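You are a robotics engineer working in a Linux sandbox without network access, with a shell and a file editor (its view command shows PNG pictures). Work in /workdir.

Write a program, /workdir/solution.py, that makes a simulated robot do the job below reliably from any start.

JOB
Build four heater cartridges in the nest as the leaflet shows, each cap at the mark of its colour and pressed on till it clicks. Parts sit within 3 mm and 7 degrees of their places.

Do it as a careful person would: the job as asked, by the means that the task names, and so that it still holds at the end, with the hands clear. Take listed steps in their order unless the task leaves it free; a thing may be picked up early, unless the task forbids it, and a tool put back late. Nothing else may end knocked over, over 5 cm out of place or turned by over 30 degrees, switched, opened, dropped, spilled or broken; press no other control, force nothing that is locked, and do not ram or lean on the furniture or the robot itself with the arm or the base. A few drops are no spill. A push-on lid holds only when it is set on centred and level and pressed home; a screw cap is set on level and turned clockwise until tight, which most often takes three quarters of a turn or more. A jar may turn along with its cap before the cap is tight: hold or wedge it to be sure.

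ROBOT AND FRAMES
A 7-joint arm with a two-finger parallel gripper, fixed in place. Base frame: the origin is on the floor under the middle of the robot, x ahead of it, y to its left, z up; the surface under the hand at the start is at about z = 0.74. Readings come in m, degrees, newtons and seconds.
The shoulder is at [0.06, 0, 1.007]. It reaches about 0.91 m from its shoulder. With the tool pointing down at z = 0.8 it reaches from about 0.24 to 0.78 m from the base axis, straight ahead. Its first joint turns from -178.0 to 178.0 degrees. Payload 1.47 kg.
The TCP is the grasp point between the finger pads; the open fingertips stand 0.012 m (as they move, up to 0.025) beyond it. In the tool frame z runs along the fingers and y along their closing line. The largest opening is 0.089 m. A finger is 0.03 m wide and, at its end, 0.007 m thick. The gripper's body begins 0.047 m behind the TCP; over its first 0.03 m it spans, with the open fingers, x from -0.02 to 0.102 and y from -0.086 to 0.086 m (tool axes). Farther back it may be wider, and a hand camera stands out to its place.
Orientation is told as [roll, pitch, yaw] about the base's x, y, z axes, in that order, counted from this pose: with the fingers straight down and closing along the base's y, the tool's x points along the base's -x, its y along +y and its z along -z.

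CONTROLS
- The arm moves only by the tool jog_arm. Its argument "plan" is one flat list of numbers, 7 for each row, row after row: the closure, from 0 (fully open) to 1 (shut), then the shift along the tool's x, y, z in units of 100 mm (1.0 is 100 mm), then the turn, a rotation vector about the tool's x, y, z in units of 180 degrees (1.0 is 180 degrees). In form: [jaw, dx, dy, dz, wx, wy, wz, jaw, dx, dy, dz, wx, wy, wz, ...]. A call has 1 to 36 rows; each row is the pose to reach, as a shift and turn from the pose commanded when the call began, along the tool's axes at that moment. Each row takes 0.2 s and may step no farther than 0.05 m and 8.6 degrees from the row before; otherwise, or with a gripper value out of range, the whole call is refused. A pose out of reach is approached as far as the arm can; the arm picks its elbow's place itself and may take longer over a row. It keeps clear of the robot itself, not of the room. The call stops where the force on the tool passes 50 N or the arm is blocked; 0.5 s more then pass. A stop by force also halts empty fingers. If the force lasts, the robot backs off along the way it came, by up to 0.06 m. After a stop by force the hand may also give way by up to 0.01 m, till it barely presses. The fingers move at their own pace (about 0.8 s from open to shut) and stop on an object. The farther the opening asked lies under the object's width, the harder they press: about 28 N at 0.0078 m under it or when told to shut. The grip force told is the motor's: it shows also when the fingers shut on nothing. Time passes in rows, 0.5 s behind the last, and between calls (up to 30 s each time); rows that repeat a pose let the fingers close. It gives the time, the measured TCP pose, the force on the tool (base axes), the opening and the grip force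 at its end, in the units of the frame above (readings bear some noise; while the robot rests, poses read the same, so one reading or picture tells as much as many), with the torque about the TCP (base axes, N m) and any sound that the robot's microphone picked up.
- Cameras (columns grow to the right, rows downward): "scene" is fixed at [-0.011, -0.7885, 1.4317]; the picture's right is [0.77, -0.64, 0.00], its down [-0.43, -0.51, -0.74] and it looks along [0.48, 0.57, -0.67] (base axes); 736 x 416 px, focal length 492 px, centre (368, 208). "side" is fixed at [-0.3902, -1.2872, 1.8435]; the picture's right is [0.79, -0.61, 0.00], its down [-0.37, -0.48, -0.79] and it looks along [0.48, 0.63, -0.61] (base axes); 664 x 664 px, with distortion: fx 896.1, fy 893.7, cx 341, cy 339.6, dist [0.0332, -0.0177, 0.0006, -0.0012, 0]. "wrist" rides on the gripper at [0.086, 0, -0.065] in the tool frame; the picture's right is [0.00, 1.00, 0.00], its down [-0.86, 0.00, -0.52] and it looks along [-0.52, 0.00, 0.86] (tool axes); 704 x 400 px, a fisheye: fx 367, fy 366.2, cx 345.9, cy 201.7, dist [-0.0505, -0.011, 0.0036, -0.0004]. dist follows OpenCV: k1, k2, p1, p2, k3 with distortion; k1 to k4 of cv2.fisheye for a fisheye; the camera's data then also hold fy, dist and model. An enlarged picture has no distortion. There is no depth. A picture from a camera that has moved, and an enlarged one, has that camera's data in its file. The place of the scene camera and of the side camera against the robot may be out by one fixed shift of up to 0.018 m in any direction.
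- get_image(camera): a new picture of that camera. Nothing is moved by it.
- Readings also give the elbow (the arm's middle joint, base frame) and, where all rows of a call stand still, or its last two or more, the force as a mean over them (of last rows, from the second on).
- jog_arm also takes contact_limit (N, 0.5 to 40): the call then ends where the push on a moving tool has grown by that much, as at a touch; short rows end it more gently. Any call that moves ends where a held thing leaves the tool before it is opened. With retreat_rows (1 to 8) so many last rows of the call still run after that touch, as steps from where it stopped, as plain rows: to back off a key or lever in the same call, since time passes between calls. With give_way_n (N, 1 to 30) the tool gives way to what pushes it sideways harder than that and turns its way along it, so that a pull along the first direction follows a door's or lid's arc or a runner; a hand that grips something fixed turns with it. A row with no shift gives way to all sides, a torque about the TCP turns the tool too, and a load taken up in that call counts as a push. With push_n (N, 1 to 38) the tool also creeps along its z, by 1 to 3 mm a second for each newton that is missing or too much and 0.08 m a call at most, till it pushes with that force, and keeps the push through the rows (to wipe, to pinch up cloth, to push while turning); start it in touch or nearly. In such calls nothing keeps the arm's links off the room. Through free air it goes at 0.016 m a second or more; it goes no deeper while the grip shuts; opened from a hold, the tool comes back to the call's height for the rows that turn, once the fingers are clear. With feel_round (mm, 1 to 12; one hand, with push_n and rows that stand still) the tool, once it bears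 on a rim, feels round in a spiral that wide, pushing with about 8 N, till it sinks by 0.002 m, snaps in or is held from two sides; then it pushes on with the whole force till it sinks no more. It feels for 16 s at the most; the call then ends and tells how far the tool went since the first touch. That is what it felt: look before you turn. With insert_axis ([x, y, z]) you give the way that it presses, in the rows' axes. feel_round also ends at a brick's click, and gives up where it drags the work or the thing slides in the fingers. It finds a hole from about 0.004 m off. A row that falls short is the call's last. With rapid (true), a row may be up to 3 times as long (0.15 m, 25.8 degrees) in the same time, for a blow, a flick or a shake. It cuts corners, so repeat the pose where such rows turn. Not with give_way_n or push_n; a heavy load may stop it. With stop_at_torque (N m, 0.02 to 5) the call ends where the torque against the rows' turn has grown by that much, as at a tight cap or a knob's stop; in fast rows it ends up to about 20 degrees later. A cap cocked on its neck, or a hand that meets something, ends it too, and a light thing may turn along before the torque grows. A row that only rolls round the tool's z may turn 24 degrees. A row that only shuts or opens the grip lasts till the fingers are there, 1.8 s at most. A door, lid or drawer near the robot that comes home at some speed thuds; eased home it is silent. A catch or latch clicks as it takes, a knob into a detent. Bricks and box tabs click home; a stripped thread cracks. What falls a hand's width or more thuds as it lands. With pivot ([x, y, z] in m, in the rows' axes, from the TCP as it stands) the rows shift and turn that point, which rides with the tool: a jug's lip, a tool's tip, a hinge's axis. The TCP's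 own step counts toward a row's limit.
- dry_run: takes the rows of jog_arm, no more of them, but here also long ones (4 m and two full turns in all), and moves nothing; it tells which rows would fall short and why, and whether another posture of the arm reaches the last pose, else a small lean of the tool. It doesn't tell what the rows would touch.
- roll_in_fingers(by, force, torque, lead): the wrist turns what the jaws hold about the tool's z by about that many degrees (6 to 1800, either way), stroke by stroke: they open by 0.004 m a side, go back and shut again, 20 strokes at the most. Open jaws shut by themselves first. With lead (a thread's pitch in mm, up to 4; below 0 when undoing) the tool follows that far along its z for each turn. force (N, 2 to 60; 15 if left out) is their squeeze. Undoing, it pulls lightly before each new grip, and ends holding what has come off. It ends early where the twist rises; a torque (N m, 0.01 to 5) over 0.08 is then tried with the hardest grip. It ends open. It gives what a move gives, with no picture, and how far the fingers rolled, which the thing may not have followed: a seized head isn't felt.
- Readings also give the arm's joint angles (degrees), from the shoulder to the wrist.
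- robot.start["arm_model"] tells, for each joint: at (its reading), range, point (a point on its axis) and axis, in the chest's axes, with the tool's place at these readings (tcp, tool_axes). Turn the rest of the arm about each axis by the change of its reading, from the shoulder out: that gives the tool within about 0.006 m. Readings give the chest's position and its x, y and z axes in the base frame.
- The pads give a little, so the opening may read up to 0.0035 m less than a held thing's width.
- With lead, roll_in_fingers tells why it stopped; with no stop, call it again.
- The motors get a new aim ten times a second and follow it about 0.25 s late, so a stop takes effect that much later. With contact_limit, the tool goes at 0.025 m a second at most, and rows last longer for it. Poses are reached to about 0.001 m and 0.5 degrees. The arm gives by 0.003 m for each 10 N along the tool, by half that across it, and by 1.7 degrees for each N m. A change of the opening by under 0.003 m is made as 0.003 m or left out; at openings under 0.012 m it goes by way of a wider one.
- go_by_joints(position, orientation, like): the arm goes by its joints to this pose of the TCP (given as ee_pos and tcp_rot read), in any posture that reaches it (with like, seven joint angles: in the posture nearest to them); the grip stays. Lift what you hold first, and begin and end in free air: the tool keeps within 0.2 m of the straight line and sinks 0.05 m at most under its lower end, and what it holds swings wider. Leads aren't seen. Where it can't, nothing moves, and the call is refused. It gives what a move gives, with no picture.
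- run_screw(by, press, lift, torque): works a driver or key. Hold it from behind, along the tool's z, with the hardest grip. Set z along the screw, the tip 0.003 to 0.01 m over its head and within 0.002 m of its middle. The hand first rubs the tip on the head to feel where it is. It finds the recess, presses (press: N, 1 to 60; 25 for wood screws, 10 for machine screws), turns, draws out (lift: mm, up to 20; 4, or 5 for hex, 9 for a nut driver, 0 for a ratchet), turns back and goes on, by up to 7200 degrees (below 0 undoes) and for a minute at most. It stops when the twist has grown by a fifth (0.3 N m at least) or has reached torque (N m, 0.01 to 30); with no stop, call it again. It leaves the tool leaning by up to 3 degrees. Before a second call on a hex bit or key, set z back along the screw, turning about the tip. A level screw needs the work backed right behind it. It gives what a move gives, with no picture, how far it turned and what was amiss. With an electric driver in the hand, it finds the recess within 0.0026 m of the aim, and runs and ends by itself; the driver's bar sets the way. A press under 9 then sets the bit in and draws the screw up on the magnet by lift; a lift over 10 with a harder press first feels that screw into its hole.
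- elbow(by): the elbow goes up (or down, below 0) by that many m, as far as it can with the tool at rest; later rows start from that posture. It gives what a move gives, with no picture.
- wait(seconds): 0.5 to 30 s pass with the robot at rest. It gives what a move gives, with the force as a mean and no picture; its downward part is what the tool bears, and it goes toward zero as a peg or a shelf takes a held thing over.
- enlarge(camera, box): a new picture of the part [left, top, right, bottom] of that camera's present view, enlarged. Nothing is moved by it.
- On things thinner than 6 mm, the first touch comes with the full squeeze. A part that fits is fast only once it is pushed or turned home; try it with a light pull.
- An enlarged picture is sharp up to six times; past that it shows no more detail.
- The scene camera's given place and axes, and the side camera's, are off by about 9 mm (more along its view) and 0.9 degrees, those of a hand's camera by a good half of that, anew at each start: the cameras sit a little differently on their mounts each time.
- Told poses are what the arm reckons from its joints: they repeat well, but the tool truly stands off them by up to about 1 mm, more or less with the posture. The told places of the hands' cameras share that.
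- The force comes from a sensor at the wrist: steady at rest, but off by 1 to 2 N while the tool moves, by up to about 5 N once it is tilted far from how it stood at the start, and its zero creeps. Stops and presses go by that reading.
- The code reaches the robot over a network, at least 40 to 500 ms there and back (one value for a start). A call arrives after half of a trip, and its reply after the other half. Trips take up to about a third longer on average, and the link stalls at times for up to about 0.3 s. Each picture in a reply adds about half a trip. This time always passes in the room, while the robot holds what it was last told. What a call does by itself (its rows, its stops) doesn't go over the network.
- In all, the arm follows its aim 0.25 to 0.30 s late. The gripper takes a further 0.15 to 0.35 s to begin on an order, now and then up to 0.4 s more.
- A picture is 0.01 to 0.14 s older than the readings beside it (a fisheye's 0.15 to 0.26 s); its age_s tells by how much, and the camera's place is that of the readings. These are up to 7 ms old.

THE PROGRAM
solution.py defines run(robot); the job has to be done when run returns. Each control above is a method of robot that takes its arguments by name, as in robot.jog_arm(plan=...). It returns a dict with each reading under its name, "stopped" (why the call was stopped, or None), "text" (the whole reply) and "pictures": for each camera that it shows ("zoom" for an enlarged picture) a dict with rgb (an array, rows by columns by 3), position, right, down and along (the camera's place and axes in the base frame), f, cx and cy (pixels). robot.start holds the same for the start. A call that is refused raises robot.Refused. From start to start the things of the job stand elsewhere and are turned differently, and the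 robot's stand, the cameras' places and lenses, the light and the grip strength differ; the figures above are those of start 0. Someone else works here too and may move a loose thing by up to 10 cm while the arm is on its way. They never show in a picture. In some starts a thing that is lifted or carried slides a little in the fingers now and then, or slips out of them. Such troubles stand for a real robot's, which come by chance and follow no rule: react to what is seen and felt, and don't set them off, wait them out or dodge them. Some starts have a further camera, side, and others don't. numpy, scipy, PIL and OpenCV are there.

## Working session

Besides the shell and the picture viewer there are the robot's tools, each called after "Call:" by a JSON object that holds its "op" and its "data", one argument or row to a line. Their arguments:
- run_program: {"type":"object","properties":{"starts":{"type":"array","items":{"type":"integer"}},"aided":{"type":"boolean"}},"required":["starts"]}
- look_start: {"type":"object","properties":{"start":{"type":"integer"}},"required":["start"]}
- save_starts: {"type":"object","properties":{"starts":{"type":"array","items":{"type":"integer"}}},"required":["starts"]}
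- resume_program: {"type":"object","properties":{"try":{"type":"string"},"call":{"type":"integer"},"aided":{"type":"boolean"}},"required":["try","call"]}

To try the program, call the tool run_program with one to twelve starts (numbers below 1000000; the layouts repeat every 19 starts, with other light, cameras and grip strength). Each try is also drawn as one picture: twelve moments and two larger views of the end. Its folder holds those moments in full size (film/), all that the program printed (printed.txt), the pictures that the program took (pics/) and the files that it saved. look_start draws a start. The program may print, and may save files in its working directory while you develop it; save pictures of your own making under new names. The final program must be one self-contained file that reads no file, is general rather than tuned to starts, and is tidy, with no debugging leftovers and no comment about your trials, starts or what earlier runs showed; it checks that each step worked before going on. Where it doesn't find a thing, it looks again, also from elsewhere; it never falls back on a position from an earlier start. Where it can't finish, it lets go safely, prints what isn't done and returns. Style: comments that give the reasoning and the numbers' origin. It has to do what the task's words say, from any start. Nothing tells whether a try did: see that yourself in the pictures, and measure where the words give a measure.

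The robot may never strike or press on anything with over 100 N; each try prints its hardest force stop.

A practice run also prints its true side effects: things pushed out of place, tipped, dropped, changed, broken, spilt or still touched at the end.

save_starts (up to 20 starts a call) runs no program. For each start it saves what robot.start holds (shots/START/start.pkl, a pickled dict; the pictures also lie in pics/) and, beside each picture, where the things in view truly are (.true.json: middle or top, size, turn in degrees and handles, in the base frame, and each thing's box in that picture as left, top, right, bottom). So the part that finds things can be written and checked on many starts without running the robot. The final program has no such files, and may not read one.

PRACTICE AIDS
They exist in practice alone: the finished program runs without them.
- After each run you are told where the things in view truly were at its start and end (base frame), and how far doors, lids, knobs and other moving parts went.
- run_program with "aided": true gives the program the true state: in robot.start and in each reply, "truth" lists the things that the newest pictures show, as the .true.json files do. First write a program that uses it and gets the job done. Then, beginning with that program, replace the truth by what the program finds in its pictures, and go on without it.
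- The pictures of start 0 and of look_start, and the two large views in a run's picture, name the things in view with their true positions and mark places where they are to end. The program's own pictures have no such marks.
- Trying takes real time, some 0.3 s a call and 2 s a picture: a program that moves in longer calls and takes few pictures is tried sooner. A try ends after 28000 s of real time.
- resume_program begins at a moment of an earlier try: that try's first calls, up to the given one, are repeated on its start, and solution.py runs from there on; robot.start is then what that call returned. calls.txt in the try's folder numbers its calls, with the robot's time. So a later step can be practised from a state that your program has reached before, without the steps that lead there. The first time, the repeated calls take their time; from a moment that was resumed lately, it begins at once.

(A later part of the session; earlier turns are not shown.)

View /tmp/a.png

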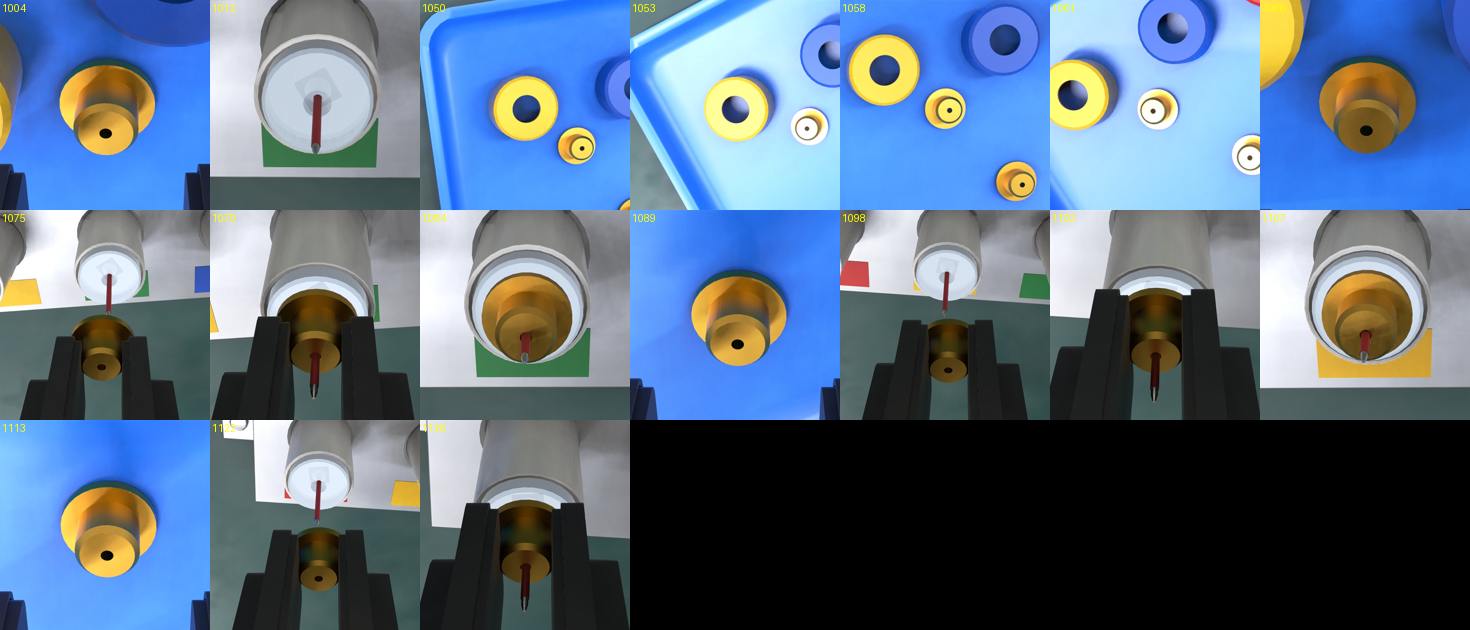

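```bash
cd /workdir && sed -n 769,862p solution.py; sed -n 985,1262p solution.py
```

```text
class Survey:
    """A map of the bench round the nest, made from a few wide pictures."""

    def __init__(self, views, nest, first=None):
        """first is the survey of the bench before anything was touched."""
        self.views, self.nest, self.first = views, nest, first or self
        self.grid = level_grid(nest.point(0.04, 0.03, 0), nest.along, (0.62, 0.4), CELL)
        along, back = ((self.grid - nest.middle) @ direction for direction in (nest.along, nest.back))
        near = level_grid(nest.point(0, 0, 0), nest.along, (0.15, 0.15), 5 * MM)
        mat_colour = np.median(np.vstack([view.sample(near, log_colours(view))[view.shows(near)]
                                          for view in views]), axis=0)
        self.layers = [np.dstack([surface_kinds(view, mat_colour), view.busy()]) for view in views]
        self.levels = {}
        mat, blue, grey, pale, _ = self.level(0)
        # What stands up hides the mat behind it in some views, so a few sights of it are enough.
        self.mat = mat > 0.12
        self.trays = np.zeros(mat.shape, np.uint8)
        for outline in cv2.findContours(tidy(blue > 0.55, cv2.MORPH_OPEN, 3 * MM).astype(np.uint8),
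                                        cv2.RETR_EXTERNAL, cv2.CHAIN_APPROX_SIMPLE)[0]:
            if cv2.contourArea(cv2.convexHull(outline)) * CELL ** 2 > 0.015:
                filled = cv2.fillPoly(np.zeros_like(self.trays), [outline], 1)
                cv2.fillConvexPoly(self.trays, tray_outline(filled), 1)
        self.trays = self.trays > 0
        # Anything wider than a part: the floor before the bench, a dark bar as high as
        # the nest, and behind them the cardboard boxes and the pale leaflet.
        others = tidy(~self.mat & ~self.trays, cv2.MORPH_OPEN, 12 * MM)
        if first:
            # What has turned up since is a stray part, unless it covers twice as much as a lying shell.
            new = ndimage.label(tidy(others & ~first.others, cv2.MORPH_OPEN, 4 * MM))[0]
            others &= first.others | (new > 0) & (np.bincount(new.ravel())[new] * CELL ** 2 > 0.004)
        self.others = others
        self.floor = others & (back < -0.1)
        self.tall = tidy(others & (back > 0.07) & (grey < 0.5), cv2.MORPH_OPEN, 12 * MM)
        self.tall = ndimage.binary_fill_holes(tidy(self.tall, cv2.MORPH_CLOSE, 20 * MM))
        # The leaflet leans back: 0.26 m up within 0.08 m.
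        leaflet = cv2.dilate(np.minimum(0.02 + 3.3 * CELL * np.cumsum(self.tall, 0), 0.27), np.ones((1, 21)))
        in_nest = (np.abs(along) < NEST_HALF_LENGTH) & (back > NEST_FRONT) & (back < NEST_BACK)
        bar = tidy(others & (grey > 0.5), cv2.MORPH_OPEN, 12 * MM)
        bar = cv2.dilate(bar.astype(np.uint8), np.ones((9, 9))) & ~self.mat & ~self.trays & ~self.floor
        mostly_pale = ndimage.uniform_filter(self.tall * (pale - 0.6), 41) > 0
        tabs = (np.abs(along) < NEST_HALF_LENGTH + 22 * MM) & (np.abs(back + 6 * MM) < 14 * MM)
        self.heights = np.full(mat.shape, nest.bench, np.float32)
        for place, height in ((tabs, NEST_TABS), (self.trays, TRAY_RIM),
                              (tidy(self.trays, cv2.MORPH_ERODE, 20 * MM), TRAY_FLOOR),
                              (in_nest | (bar > 0), NEST_HEIGHT), (self.tall, BOX_HEIGHT),
                              (self.tall & mostly_pale, leaflet)):
            self.heights[place] = (nest.bench + height * place)[place]

    def level(self, height):
        """The share of the views that show each kind of surface at this height, and how busy it is."""
        step = round(height / (6 * MM))
        if step not in self.levels:
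            grid = (self.grid + step * 6 * MM * UP)[::2, ::2]
            total, count = 0, 1e-3
            for view, layers in zip(self.views, self.layers):
                shown = shows_from_above(view, grid)[..., None]
                total, count = total + shown * view.sample(grid, layers), count + shown
            rows, columns = np.indices(self.grid.shape[:2], np.float32) / 2
            self.levels[step] = np.moveaxis(cv2.remap((total / count).astype(np.float32), columns, rows,
                                                      cv2.INTER_LINEAR, borderMode=cv2.BORDER_REPLICATE), -1, 0)
        return self.levels[step]

    def cells(self, points):
        """Rows and columns of the map under these points."""
        offset = (points - self.grid[0, 0]) / CELL
        return tuple(np.clip(np.rint(offset @ direction).astype(int), 0, size - 1)
                     for direction, size in zip((self.nest.back, self.nest.along), self.heights.shape))

    def room_over(self, floor, height):
        """Where a thing could be at this height over ground that is about as high as the floor."""
        lowest, highest = (extreme(self.heights, 13) - self.nest.bench
                           for extreme in (ndimage.minimum_filter, ndimage.maximum_filter))
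        return ~self.tall & ~self.floor & (lowest < floor + height) & (highest > floor - TRAY_RIM)

    def newcomers(self, known):
        """Places where something but the known parts has turned up since the first survey,
        which had about the same views."""
        found, near = [], np.ones((3, 3))
        masks = [view.silhouette(known, self, 3 * MM) for view in self.views]
        for floor in (0, NEST_HEIGHT):
            grid, total, count = self.grid + (floor + 10 * MM) * UP, 0, 1e-3
            for view, earlier, layers, mask in zip(self.views, self.first.views, self.layers, masks):
                shown = shows_from_above(view, grid) & earlier.shows(grid) & (view.sample(grid, mask) == 0)
                now, then = (each.sample(grid, log_colours(each)) for each in (view, earlier))
                then += np.median((now - then)[shown], axis=0)
                # Grain changes a colour by a few percent. Bare ground is where a part has gone.
                changed = np.maximum(now - cv2.dilate(then, near), cv2.erode(then, near) - now).max(2) > 0.15
                mat, blue, _, _, busy = np.moveaxis(view.sample(grid, layers), -1, 0)
                total, count = total + (shown & changed & ((mat + blue < 0.5) | (busy > 0.03))), count + shown
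            share = ndimage.gaussian_filter(total / count, 5 * MM / CELL) * self.room_over(floor, 10 * MM)
            peaks = (share == ndimage.maximum_filter(share, 21)) & (share > 0.25) & (count > 2)
            found += zip(share[peaks], grid[peaks])
        return [spot for _, spot in sorted(found, key=lambda pair: -pair[0])]

RAKE_STROKE = 44 * MM       # frees a part by a finger's width and more


@lru_cache(maxsize=64)
def hand_points(gap):
    """Points on the fingers, and on the rest of the hand, in the tool frame.

    The fingers thicken from their 7 mm ends; knuckles, housing and camera follow the task's figures.
    Behind those the hand is round, 48 mm in radius as felt, with points close enough to notice a unit's wire.
    """
    tip = fingertip(gap)
    fingers = [(x, side * (gap / 2 + share * (7 * MM + back / 4)), tip - back)
               for x in np.linspace(-FINGER_HALF_WIDTH, FINGER_HALF_WIDTH, 7) for side in (-1, 1)
               for share, back in ((0, 0), (1, 0), (1, 0.012), (1, 0.025), (1, 0.04))]
    knuckles = 0.05 + 0.4 * gap
    slabs = (((-0.017, 0.017), gap / 2 + 0.03, tip - 0.055), ((-0.02, 0.02), knuckles, -0.045),
             ((0.02, 0.104), 0.045, -0.047), ((0.104, 0.104), 0.045, -0.085),
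             ((-0.03, 0.03), 0.052, -0.085), ((-0.03, 0.03), 0.052, -0.11))
    body = [(x, y, z) for xs, half, z in slabs for x in np.linspace(*xs, 2 + int((xs[1] - xs[0]) / 0.02))
            for y in np.linspace(-half, half, 2 + int(half / 0.008))]
    wrist = [0.048 * heading(a) - back * UP for a in range(0, 360, 15)
             for back in (*np.arange(0.08, 0.18, 0.012), 0.2, 0.24, 0.28)]
    return np.array(fingers), np.array(body + wrist)


class Room:
    """The survey's heights with the parts drawn in, to tell how crowded a pose of the hand is."""
    # (clearance, cost of having less): the fingers are set to a millimetre, the body is only known roughly.
    FINGER_MARGINS = ((2 * MM, np.inf), (4 * MM, 1.0), (6 * MM, 0.3))
    BODY_MARGINS = ((6 * MM, np.inf), (12 * MM, 1.0), (20 * MM, 0.4))

    def __init__(self, survey, parts):
        self.survey = survey
        tops = np.zeros_like(survey.heights)
        discs = [(point[2] + radius * np.linalg.norm(part.pose.axis[:2]), radius, *survey.cells(point))
                 for part in parts for point, radius in zip(*part.shape.spine(part.pose.p, part.pose.axis))]
        for top, radius, row, column in sorted(discs):
            cv2.circle(tops, (int(column), int(row)), round(radius / CELL), float(top), -1)
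        self.heights = np.maximum(survey.heights, tops)
        self.ceiling = self.heights[~survey.tall].max()
        self.grown = {margin: cv2.dilate(self.heights, disc(margin))
                      for margin, _ in self.FINGER_MARGINS + self.BODY_MARGINS}

    def crowding(self, points, margins):
        """A cost for each set of points (sets by points by 3)."""
        cells, cost = self.survey.cells(points), np.zeros(len(points))
        for margin, price in margins:
            # Heights are known better than outlines, so a little over half the margin does from above.
            cost[(points[..., 2] - 0.6 * margin < self.grown[margin][cells]).any(1)] += price
        return cost

    def hand_crowding(self, p, R, gap):
        return sum(self.crowding(p[:, None] + points @ R.transpose(0, 2, 1), margins)
                   for points, margins in zip(hand_points(gap), (self.FINGER_MARGINS, self.BODY_MARGINS)))

    @cached_property
    def brink(self):
        """For each place, by how much it is nearer to the bench's edge than 0.2 m, which is
        about as far as a part that slips out may bounce and roll. A tray's walls keep it in."""
        survey = self.survey
        return np.maximum(0.2 - CELL * ndimage.distance_transform_edt(~survey.floor), 0) * ~survey.trays

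    def openness(self, shoulder):
        """For each place, how far the flat and empty ground round it goes; less where
        it is hard to reach, near the bench's edge or a long way from the nest."""
        survey = self.survey
        flat = cv2.morphologyEx(self.heights, cv2.MORPH_GRADIENT, np.ones((3, 3))) < 1 * MM
        flat &= (survey.mat | survey.trays) & (self.heights < survey.nest.bench + 2 * TRAY_FLOOR)
        flat[:, [0, -1]] = False        # nothing is known beyond the map
        return (np.minimum(CELL * ndimage.distance_transform_edt(flat), 0.08)
                - np.maximum(0, np.abs(apart(survey.grid, shoulder) - 0.48) - 0.06) / 3
                - self.brink / 4 - apart(survey.grid, survey.nest.middle) / 40)

    def free_spots(self, shoulder, count=5):
        """Places to lay a part down, the best first and spread over the bench."""
        grid, room, spots = self.survey.grid, self.openness(shoulder), []
        for _ in range(count):
            cell = np.unravel_index(np.argmax(room), room.shape)
            spots.append(at_height(grid[cell], self.heights[cell]))
            room[apart(grid, spots[-1]) < 0.12] -= 0.04
        return spots


class Passage:
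    """How the hand, with what it holds, gets over the things on the bench."""

    def __init__(self, room, arm, load):
        self.room, self.arm = room, arm
        self.points = np.vstack([*hand_points(round(arm.gap, 3)), *load])

    def raised(self, ps, Rs, lift):
        """The places moved up till the whole hand is that far over all but the boxes and the leaflet."""
        return np.c_[ps[:, :2], np.maximum(ps[:, 2], self.room.ceiling + lift - (Rs[:, 2] @ self.points.T).min(1))]

    def ends(self, p, R, lift):
        return self.raised(np.array([self.arm.p, p]), np.array([self.arm.R, R]), lift)

    def clear(self, ps, Rs):
        """Whether the way is nowhere more crowded than at its ends."""
        costs = self.room.crowding(ps[:, None] + self.points @ Rs.transpose(0, 2, 1), Room.BODY_MARGINS)
        return costs.max() <= max(costs[0], costs[-1])

    def swing(self, p, R):
        """The lowest safe way by the joints to over a pose: its start, its end and the posture there."""
        arm = self.arm
        for lift in (15 * MM, 40 * MM, 80 * MM, 120 * MM):
            start, end = self.ends(p, R, lift)
            (q,), (strain,), _ = arm.model.solve(end[None], R[None])
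            ps, Rs = arm.joint_path(q)
            ps += np.linspace(start - arm.p, np.zeros(3), len(ps))
            # Where the wrist turns over, the hand strays farther from the even path.
            spare = 38 * MM if np.abs(q - arm.joints)[4:6].max() > 1 else 8 * MM
            if strain < np.inf and np.all(self.raised(ps, Rs, spare) == ps) and self.clear(ps, Rs):
                return start, end, q
        return None


@dataclass
class Hold:
    """A part's mark and axis in the tool frame, and the openings that go with that."""
    p: np.ndarray
    axis: np.ndarray
    width: float
    opening: float
    cost: float = 0.0
    usual: bool = False     # whether the part can go into its place from it

    @property
    def tilt(self):
        return np.degrees(np.arctan2(self.axis[0], -self.axis[2]))

    def tool_poses(self, pose):
        """The tool's poses that have the part in this pose: all turns about its axis, fingers not upward."""
        frames = [np.column_stack([*across(axis), axis]) for axis in (pose.axis, self.axis)]
        R = frames[0] @ Rotation.from_euler("z", np.arange(0, 360, 10), degrees=True).as_matrix() @ frames[1].T
        R = R[R[:, 2, 2] < 0.1]
        return pose.p - R @ self.p, R

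    def tool_pose_near(self, pose, R):
        """The tool's pose that has the part in this pose, turned as little as can be from R."""
        now = R @ self.axis
        R = turn(np.cross(now, pose.axis) + 1e-12, angle_between(now, pose.axis)) @ R
        return pose.p - R @ self.p, R


def rim_holds(shape, tilt, askew=0, grip=0, widest=8):
    """Holds across the axis, with the part's top tilted from the wrist toward the camera.

    Less deep, up to widest mm off the fingers' middle or less wide open costs more, but fits a tighter spot.
    """
    place, depth, width = np.array(shape.grips[grip]) * MM
    if (tilt or askew) and width < 2 * shape.radius - MM:
        return []       # the pads' corners would close on a wider piece
    axis = -heading(-tilt, askew)[[1, 2, 0]]
    usual = not askew and not grip and widest <= 8 and (-35 < tilt < 95 if shape is UNIT else abs(tilt) < 25)
    holds = [Hold(np.array([aside * MM, 0, fingertip(width) - share * depth]) + (shape.below - place) * axis, axis,
                  width, width + play + 0.3 * abs(askew) * MM,
                  2 * (1 - share) + 0.06 * abs(aside) + 0.4 * (play < 10 * MM) + 0.05 * abs(askew), usual)
             for share in (1, 0.75, 0.5) for aside in sorted(range(-widest, widest + 1, 4), key=abs)
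             for play in (12 * MM, 6 * MM)]
    # The gripper's body begins 47 mm behind the TCP.
    points, radii = shape.spine(holds[0].p, axis)
    return holds if (points[:, 2] - radii * abs(axis[0])).min() > -36 * MM else []


def face_holds(side):
    """A unit pinched by the two faces of its 8.7 mm disc, clear above the square shank's 6.4 mm
    corners. It serves beside a wall and at full stretch, but only to lay the unit elsewhere."""
    return [Hold(np.array([aside, 0, fingertip(8.7 * MM) + 7.5 * MM]), side * Y, 8.7 * MM, 19 * MM,
                 0.8 + 0.06 * abs(aside) / MM) for aside in np.array([0, -6, 6]) * MM]


def way_out(R):
    """Upward in the plane of the pads, so that the fingers slide off a part without pushing it."""
    return unit_vector(UP - R[2, 1] * R[:, 1])


def seated_pose(shape, bore):
    return Pose(bore + shape.seat * MM * UP, UP)


def release_height(shape, hold, bore):
    """How low the mark can be brought: to its seat, or till the fingers are 1.5 mm over the shell's rim."""
    rim = bore[2] + (SHELL.seat * MM if shape in (WICK, UNIT) else 0)
    fingers = (hand_points(hold.width)[0] - hold.p) @ hold.axis
    return max(bore[2] + shape.seat * MM, rim + 1.5 * MM - fingers.min())


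@dataclass
class Reach:
    """A pose of the tool with a hold, and what it costs in strain and crowding."""
    cost: float
    hold: Hold = None
    p: np.ndarray = None
    R: np.ndarray = None
    onward: np.ndarray = None       # for raking, the way that the hand goes from there


class Planner:
    """Finds the cheapest way to get a part from where it lies into its bore."""
    DETOUR = 3.0        # the cost of laying a part down and taking it anew

    def __init__(self, model, survey, parts, failures):
        self.model, self.parts, self.failures = model, parts, failures
        self.room = Room(survey, parts)

    def strain(self, p, R):
        """Of the worse of the pose and the one above it from which it is approached."""
        above = np.maximum(self.room.ceiling + 0.06 - p[:, 2], 0.04)[:, None] * UP
        _, strain, wrist = self.model.solve(np.r_[p, p + above], np.r_[R, R])
        # The wrist is about 60 mm in radius and must pass over things as high as the nest.
        strain[wrist[:, 2] < self.room.survey.nest.bench + 0.11] = np.inf
        return strain.reshape(2, -1).max(0)

    def cheapest(self, groups):
        """The best of each group of reaches, once the arm's strain is counted in."""
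        groups = [[reach for reach in group if reach.cost < np.inf] for group in groups]
        reaches = [reach for group in groups for reach in group]
        if reaches:
            strains = self.strain(np.array([r.p for r in reaches]), np.array([r.R for r in reaches]))
            for reach, strain in zip(reaches, strains):
                reach.cost += strain
        return [min(group, key=lambda reach: reach.cost, default=Reach(np.inf)) for group in groups]

    def priced(self, room, hold, p, R, costs):
        """These poses of the tool as reaches. Crowding and a lean of the hand add to their
        costs, and so does being within 20 mm and 25 degrees of a reach that has failed."""
        costs = costs + room.hand_crowding(p, R, hold.opening) + 2.5 * (1 + R[:, 2, 2]) ** 2
        for failed in self.failures:
            costs = costs + 2 * ((apart(p, failed.p) < 20 * MM) & ((R * failed.R).sum((1, 2)) > 2.8))
        return [Reach(cost, hold, *tool) for cost, *tool in zip(costs, p, R)]

    def reaches(self, holds, pose):
        """For each turn of the tool about the part's axis, the hold of these that fits best."""
        table = [self.priced(self.room, hold, *hold.tool_poses(pose), hold.cost) for hold in holds]
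        return [min(column, key=lambda reach: reach.cost) for column in zip(*table)]

    def insertions(self, shape, holds, bore):
        """For each hold, the best reach that brings the part into this bore."""
        room = Room(self.room.survey, [part for part in self.parts if apart(part.pose.p, bore) > 3 * MM])
        lowest = [Pose(at_height(bore, release_height(shape, hold, bore)), UP) for hold in holds]
        return self.cheapest(self.priced(room, replace(hold, opening=hold.width + 10 * MM), *hold.tool_poses(pose), 0)
                             for hold, pose in zip(holds, lowest))

    def picks(self, families, pose):
        return [pick for pick in self.cheapest(self.reaches(holds, pose) for holds in families) if pick.cost < np.inf]

    def plan(self, part, bore):
        """How to take the part, if there is a way, and the reach that lays it down first if that is needed."""
        shape = part.shape
        if part.upright:
            plain, = self.cheapest([self.reaches(rim_holds(shape, 0), part.pose)])
            if plain.cost < self.DETOUR:
                return plain, None
        # No tilt is open that has the wrist lower than the part.
        rise = 90 - angle_between(part.pose.axis, UP)
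        tilts = [tilt for tilt in range(-180, 180, 10) if abs(abs(tilt) - 90 + rise) < 80]
        ways = list(itertools.product(tilts, range(len(shape.grips))))
        picks = self.picks([rim_holds(shape, tilt, 0, grip) for tilt, grip in ways]
                           + ([face_holds(1), face_holds(-1)] if shape is UNIT else []), part.pose)
        # Friction holds a part that is taken with the pads' very edge or askew, well enough to lay it elsewhere.
        for askews in ((0,), (-12, 12), (-24, 24)):
            picks = picks or self.picks([rim_holds(shape, tilt, askew, grip, widest=12)
                                         for tilt, grip in ways for askew in askews], part.pose)
        # Only a unit goes in from lying. The rest are stood up, which also shows a shell's open end.
        direct = [pick for pick in picks if pick.hold.usual and (shape is UNIT or rise > 45)]
        insertions = self.insertions(shape, [pick.hold for pick in direct], bore)
        options = [(pick.cost + insertion.cost, pick, None) for pick, insertion in zip(direct, insertions)]
        lies = None
        for pick in sorted(picks, key=lambda pick: pick.cost):
            if pick.cost + self.DETOUR + 1.5 < min((option[0] for option in options), default=np.inf):
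                lies = lies or self.lies(shape)
                laying = self.laying(pick.hold, lies)
                options.append((pick.cost + laying.cost + self.DETOUR, pick, laying))
        return min((option for option in options if option[0] < np.inf), key=lambda option: option[0],
                   default=(np.inf, None, None))[1:]

    def lies(self, shape):
```

```bash
cd /workdir && sed -n 1372,1403p solution.py; sed -n 1514,1634p solution.py; sed -n 1910,2005p solution.py; grep -n "^CAP\|^CONTACT\|^SHELL\|^WICK\|^UNIT" -A4 solution.py | head -70
```

```text
class Builder:
    OVERVIEW = 0.30         # the TCP's height over the bench at which the hand clears the leaflet
    HOVER = 35 * MM         # from a grip back to where the part is looked at
    GOOD_FIT = 0.45         # in a close-up a part shows over half of its outline; clutter matches under 0.4
    ATTEMPTS = 10

    def __init__(self, robot):
        self.arm = Arm(robot)
        self.eyes = Eyes(robot, self.arm)
        self.nest = self.survey = None
        self.stacks = {}        # the parts that are built in, for each colour
        self.loose = []         # the parts that were seen lying about
        self.failures = []      # reaches that did not work out
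        self.held = self.hold = None
        self.in_work = None     # the colour of the cartridge that is being worked on

    # ----- getting about -----

    def built(self):
        return [part for stack in self.stacks.values() for part in stack]

    def known(self):
        return self.loose + self.built()

    def planner(self, without=None):
        parts = [part for part in self.known() if part is not without]
        return Planner(self.arm.model, self.survey, parts, self.failures)

    def around(self, point):
        """The known things that may hide a part at this point."""
        things = self.loose + [part for colour in self.stacks for part in self.in_nest(colour)]
        return [part for part in things if apart(part.middle, point) < 0.1]
    def look_over_bench(self, shift=0.0):
        """Wide pictures that show every place within reach at least twice."""
        self.arm.set_opening(FULL_OPENING)
        views = []
        for along, back in ((-0.14, 0.14), (-0.38, 0.08), (-0.36, -0.14), (-0.18, -0.19), (0, -0.21), (0.2, -0.19),
                            (0.44, -0.18), (0.32, -0.03), (0.52, 0.1), (0.3, 0.16), (0.1, 0.06)):
            self.go_to_look(self.nest.point(along + shift, back + shift / 2, 0))
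            views.append(self.eyes.wide())
        return views

    def missing(self, shape):
        return [colour for colour, stack in self.stacks.items() if len(stack) <= STEPS.index(shape)]

    def next_shape(self, colour):
        return STEPS[len(self.stacks[colour])]

    def lacking(self, shape):
        """How many parts of this shape are not accounted for."""
        return len(self.missing(shape)) - sum(part.shape is shape for part in self.loose)

    def take_stock(self, views):
        """Maps the bench and accounts for the parts still needed. What has moved is looked at closely."""
        before, first = self.loose, self.survey and self.survey.first
        self.survey, self.loose = Survey(views, self.nest, first), []
        doubtful = []
        for shape in (CAP, SHELL, WICK, CONTACT, UNIT):
            others = []
            for part in self.survey.ready_parts(shape, self.known() + doubtful) if self.lacking(shape) else []:
                same = [old for old in before if old.shape is shape and apart(old.pose.p, part.pose.p) < 5 * MM
                        and angle_between(old.pose.axis, part.pose.axis) < 15]
                laid_out = not first and part.upright and self.survey.trays[self.survey.cells(part.pose.p)]
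                if self.lacking(shape) and (same or laid_out):
                    self.loose += same[:1] or [part]
                else:
                    others.append(part)
            doubtful += others[:self.lacking(shape)]
        for guesses in itertools.chain(([part] for part in doubtful), self.hiding_places()):
            if guesses:
                self.inspect(guesses)
        self.survey.slim()

    def hiding_places(self):
        """While parts are lacking: for one likely place after the other, what might lie there."""
        def at(spot):
            return [Part(shape, Pose(spot + shape.to_middle * UP, UP)) for shape in STEPS if self.lacking(shape)]

        def unknown(spot):
            return not any(part.covers(spot) for part in self.known())

        if any(map(self.lacking, STEPS)) and self.in_work:
            yield from map(at, itertools.islice(filter(unknown, self.survey.newcomers(self.known())), 6))
            # Caught in the mouth of the bore that it was meant for.
            shape = self.next_shape(self.in_work)
            yield at(self.nest.bores[self.in_work] + ((shape.seat + 25) * MM - shape.to_middle) * UP)
        for shape in STEPS:
            for part in self.survey.suspects(shape, self.known())[:6] if self.lacking(shape) else []:
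                yield [part] if self.lacking(shape) and unknown(part.middle) else []

    def inspect(self, guesses):
        """Looks closely, from two sides, at a place where one of these parts may be, and books what is there."""
        middle, views, around = guesses[0].middle, [], self.around(guesses[0].middle)
        sideways = np.cross(UP, unit_vector(at_height(middle - self.arm.model.shoulder, 0)))
        for side in (0.09, -0.09):
            self.go_to_look(middle + side * sideways)
            views.append(self.eyes.close_up(guesses, 35 * MM))
            views[-1].in_the_way = around
        # Known parts may draw the fit to themselves. The second go is made without their edges.
        for left_out in ([], [part for part in around if part.shape is not BLOCK])[:1 + bool(around)]:
            for view in views:
                view.leave_out(left_out, self.survey)
            part = max((self.measured(guess, views) for guess in guesses), key=lambda part: part.pose.fit)
            if self.believable(part):
                self.loose.insert(0, part)
                return True
        return False

    def believable(self, part):
        """What is built or booked already has round edges too, and must not be taken for another part."""
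        under = [other for other in self.known() if other.covers(part.middle)]
        twin = any(other.shape is part.shape and np.linalg.norm(other.middle - part.middle) < 10 * MM
                   for other in under)
        # Only the next part for a bore can be down in its stack: standing, and no lower than its seat.
        fitting = part.pose.axis[2] > 0.9 and part.pose.p[2] > self.nest.middle[2] + (part.shape.seat - 4) * MM
        sunk = any(apart(other.pose.p, part.middle) < 12 * MM and part.middle[2] < other.pose.p[2]
                   for stack in self.stacks.values() for other in stack
                   if len(stack) != STEPS.index(part.shape) or not fitting)
        inside = self.survey.clearance(part.shape, part.pose, ndimage.minimum_filter) < -NEST_HEIGHT
        # Two like things, one in each view, make a phantom in mid-air.
        points, radii = part.shape.spine(part.pose.p, part.pose.axis)
        ground = Room(self.survey, self.known()).grown[12 * MM][self.survey.cells(points)]
        afloat = np.min(points[:, 2] - radii - ground) > HEIGHT_DOUBT
        return part.pose.fit > (0.6 if under else self.GOOD_FIT) and not (twin or sunk or inside or afloat)

    def measured(self, guess, views):
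        """The part that fits these close views best, starting from a guess at it."""
        shape = guess.shape
        starts = search(shape, views, [guess.pose], (X, Y, UP), 6 * MM, 1.5 * MM)
        pose = best_fit(shape, views, starts, reach=2 * MM)
        pose.fit = self.agreement(shape, views, pose)
        # A shell's outline is the same end for end, so a known direction is kept.
        if pose.fit < (0.5 if shape in (SHELL, UNIT) else 0.8):
            other = any_pose(shape, views, guess.middle)
            other.fit = self.agreement(shape, views, other)
            pose = max(pose, other, key=lambda pose: pose.fit)
        # The fit is good to about a degree, and what stands on its end stands plumb.
        if abs(pose.axis[2]) > np.cos(np.radians(3)):
            pose.axis = np.sign(pose.axis[2]) * UP
        # A wick is the same both ways up, and a shell that stands shows which end is open.
        if shape in (SHELL, WICK) and pose.axis[2] < (-0.7 if shape is SHELL else 0):
            pose = pose.end_for_end(shape)
        if shape is SHELL and pose.axis[2] > 0.7 and not looks_open(views[0], pose):
            pose = pose.end_for_end(shape)
        # Close views tell the height twice as well as wide ones.
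        return Part(shape, self.survey.settled(shape, pose, HEIGHT_DOUBT / 2),
                    cap_colour(views[0], pose) if shape is CAP else "")

    @staticmethod
    def agreement(shape, views, pose):
        """The worst fit in any view, each allowed the millimetre by which the arm may stand off."""
        return min(refine(shape, [view], pose, view.axes.T[:2], reach=1.2 * MM).fit for view in views)

        arm.move(start + 15 * MM * UP, R)
        return arm.clicked

    def finish_part(self, colour):
        """Checks that the next part is in its place, a cap pressed on, and books it; tells whether it is there."""
        shape = self.next_shape(colour)
        pose = self.see_seated(shape, colour)
        if pose and shape is CAP and not self.arm.clicked:
            if not self.press_cap(pose):
                raise GiveUp("it does not click")
            pose = self.see_seated(shape, colour)
        seat = seated_pose(shape, self.nest.bores[colour])
        if not pose or pose.p[2] > seat.p[2] + 3 * MM:
            return False
        self.stacks[colour].append(Part(shape, Pose(seat.p, pose.axis)))
        return True

    def fit_part(self, colour):
        """The next part from where it lies into its place, or to where it can be taken better."""
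        shape = self.next_shape(colour)
        parts = self.on_hand(shape, colour)
        for part in parts:
            pick, laying = self.planner(without=part).plan(part, self.nest.bores[colour])
            # After every third failure at one place the part is drawn out of it instead.
            if pick and sum(apart(failed.p, part.middle) < 50 * MM for failed in self.failures) % 4 != 3:
                break
        else:
            self.rake(parts[0])
            return
        self.pick(part, pick)
        if laying:
            self.lay_down(laying)
            return
        self.insert(colour)
        if not self.finish_part(colour):
            raise Trouble(f"the {shape.name} is not in its place")

    def build_in(self, shape, colour):
        """Keeps at one part till it is in. After any trouble it finds out anew where things are."""
        self.in_work, self.failures, self.arm.clicked, troubled = colour, [], False, False
        for _ in range(self.ATTEMPTS):
            try:
                if troubled:
                    self.clear_hand()
                    # A wick that stuck to its shell may have drawn it out; then the shell is due again.
                    if self.next_shape(colour) is WICK and self.is_empty(colour):
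                        self.stacks[colour].clear()
                    # A part that slipped out over its bore may well have fallen into it.
                    if not self.finish_part(colour):
                        self.take_stock(self.look_over_bench())
                    troubled = False
                if colour in self.missing(shape):
                    self.fit_part(colour)
                if colour not in self.missing(shape):
                    return
            except (Trouble, self.arm.robot.Refused) as trouble:
                print(f"{colour} {shape.name}: {trouble}; looking again")
                troubled = True
        self.clear_hand()
        raise GiveUp(f"it is not in after {self.ATTEMPTS} attempts")

    def build(self):
        self.take_stock(self.find_the_nest())
        for step, shape in enumerate(STEPS):
            # From the right: a unit goes in with the hand on its side, over the shells still empty.
            for colour, stack in reversed(self.stacks.items()):
                try:
                    if len(stack) == step:
                        self.build_in(shape, colour)
                except GiveUp as reason:
                    print(f"{colour} {shape.name}: given up, as {reason}")

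    def report(self):
        undone = {colour: [shape.name for shape in STEPS[len(self.stacks.get(colour, ())):]] for colour in HUES}
        for colour, names in undone.items():
            if names:
                print(f"Not done: the {colour} cartridge lacks its {', '.join(names)}.")
        if not any(undone.values()):
            print("All four cartridges are built.")


def run(robot):
    builder = Builder(robot)
    try:
        builder.build()
    except (Trouble, GiveUp, robot.Refused) as reason:
        print(f"Stopped, as {reason}")
    builder.put_down()
    builder.arm.move(at_height(builder.arm.p, BENCH + builder.OVERVIEW))
    builder.report()
90:SHELL = Shape("shell", rings=((62, 14.5), (62, 13.5), (0.4, 14.6)), barrels=((0, 62, 14.5),),
91-              mark=62, seat=38, grips=((53, 9, 29), (31, 9, 29), (9, 9, 29)), squeeze=8, push=13,
92-              hollow=13.2, white=True)
93:WICK = Shape("wick", rings=((44, 11.2), (43, 12.2), (44, 5.0), (42.8, 3.8), (1, 12.3), (0, 5.0), (1.2, 3.8)),
94-             barrels=((0, 43, 12.2),), mark=44, seat=22, grips=((37, 8, 24.4), (24, 8, 24.4)), squeeze=7, push=5,
95-             white=True)
96:UNIT = Shape("unit", rings=((61.7, 11.7), (60.9, 12.5), (53.9, 12.5), (61.7, 3.2)),
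97-             barrels=((3, 11, 1.6), (11, 42, 3.25), (53.8, 60.9, 12.5), (61.7, 82.3, 0.9), (82.3, 85, 0.55)),
98-             mark=57.3, seat=36.6, grips=((57.3, 9, 25),), squeeze=8, push=4, rise=12.3, toppled=12.3,
99-             white=True)
100:CONTACT = Shape("contact",
101-                rings=((12, 5.55), (10.8, 6.5), (12, 1.15), (2.4, 10), (0.4, 10), (0, 9.7), (0, 3.25)),
102-                barrels=((0, 2.4, 10), (2.4, 10.8, 6.45)), mark=12, seat=53,
103-                grips=((8.5, 3.7, 13), (1.2, 5, 20)), squeeze=8, push=4, toppled=-22)
104:CAP = Shape("cap", rings=((17, 15.3), (15.6, 16.7), (17, 7.1), (0.2, 16.8), (0, 15.2)), barrels=((0, 15.6, 16.7),),
105-            mark=17, seat=47, grips=((10.5, 6.5, 33.4), (5, 6.5, 33.4)), squeeze=8, push=7, hollow=7.1)
106-STEPS = (SHELL, WICK, UNIT, CONTACT, CAP)
107-# A bore's chamfered mouth, and the nest's body round it.
108-BORE = Shape("bore", rings=((0, 16.2),), barrels=((-1, 0, 16.2),))
--
112:CAP_PROUD = 5 * MM              # the most that a cap stands over its seat before it is pressed
113-
114-
115-class Trouble(Exception):
116-    """A step did not work out; the message says what was seen or felt."""
```

Call:
{"op": "save_starts", "data": {
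  "starts": [10017]
}}

```text
shots/10017: start.pkl, pics/000_scene.true.json, pics/000_wrist.true.json, pics/000_side.true.json
```

```bash
cd /workdir; cat build.sh; ls dev; cat runs/049_start10017/pics/807_zoom.json
```

```text
#!/bin/bash
# build.sh: development build; build.sh final: without the development lines; build.sh NAME: with experiment dev/x_NAME.py
cd /workdir
if [ "$1" = final ]; then cat dev/p[0-9]_*.py | grep -v '#DEV$' > solution.py; else cat dev/p[0-9]_*.py dev/debug.py ${1:+dev/x_$1.py} > solution.py; fi
python3 -c "import ast;ast.parse(open('solution.py').read())" && wc -l solution.py
base0.py
cal0.py
carry_eval.py
debug.py
e1.py
e2.py
e3.py
e4.py
e5.py
e6.py
ed.py
ends.py
final_039.py
final_041.py
final_046.py
geo.py
geo2.py
insp_eval.py
jam_head.py
keep041
lab.py
lay_eval.py
margins.py
mk_resume.py
mkcache.py
mont.py
odd_eval.py
p1_parts.py
p2_arm.py
p3_view.py
p4_nest.py
p5_bench.py
p6_plan.py
p7_build.py
plan_eval.py
spot_eval.py
stock_eval.py
t1.py
t2.py
t3.py
t4.py
t5.py
t6.py
x_closeups.py
x_drops.py
x_resume.py
x_scatter.py
x_swing.py
x_wedge.py
x_wick.py
{"position": [0.6061, 0.2484, 0.8735], "right": [0.9388, -0.3444, -0.0002], "down": [-0.2948, -0.8038, 0.5166], "along": [-0.1781, -0.4849, -0.8562], "f": 2450.7, "cx": 407.2, "cy": 144.9, "age_s": 0.225}
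```

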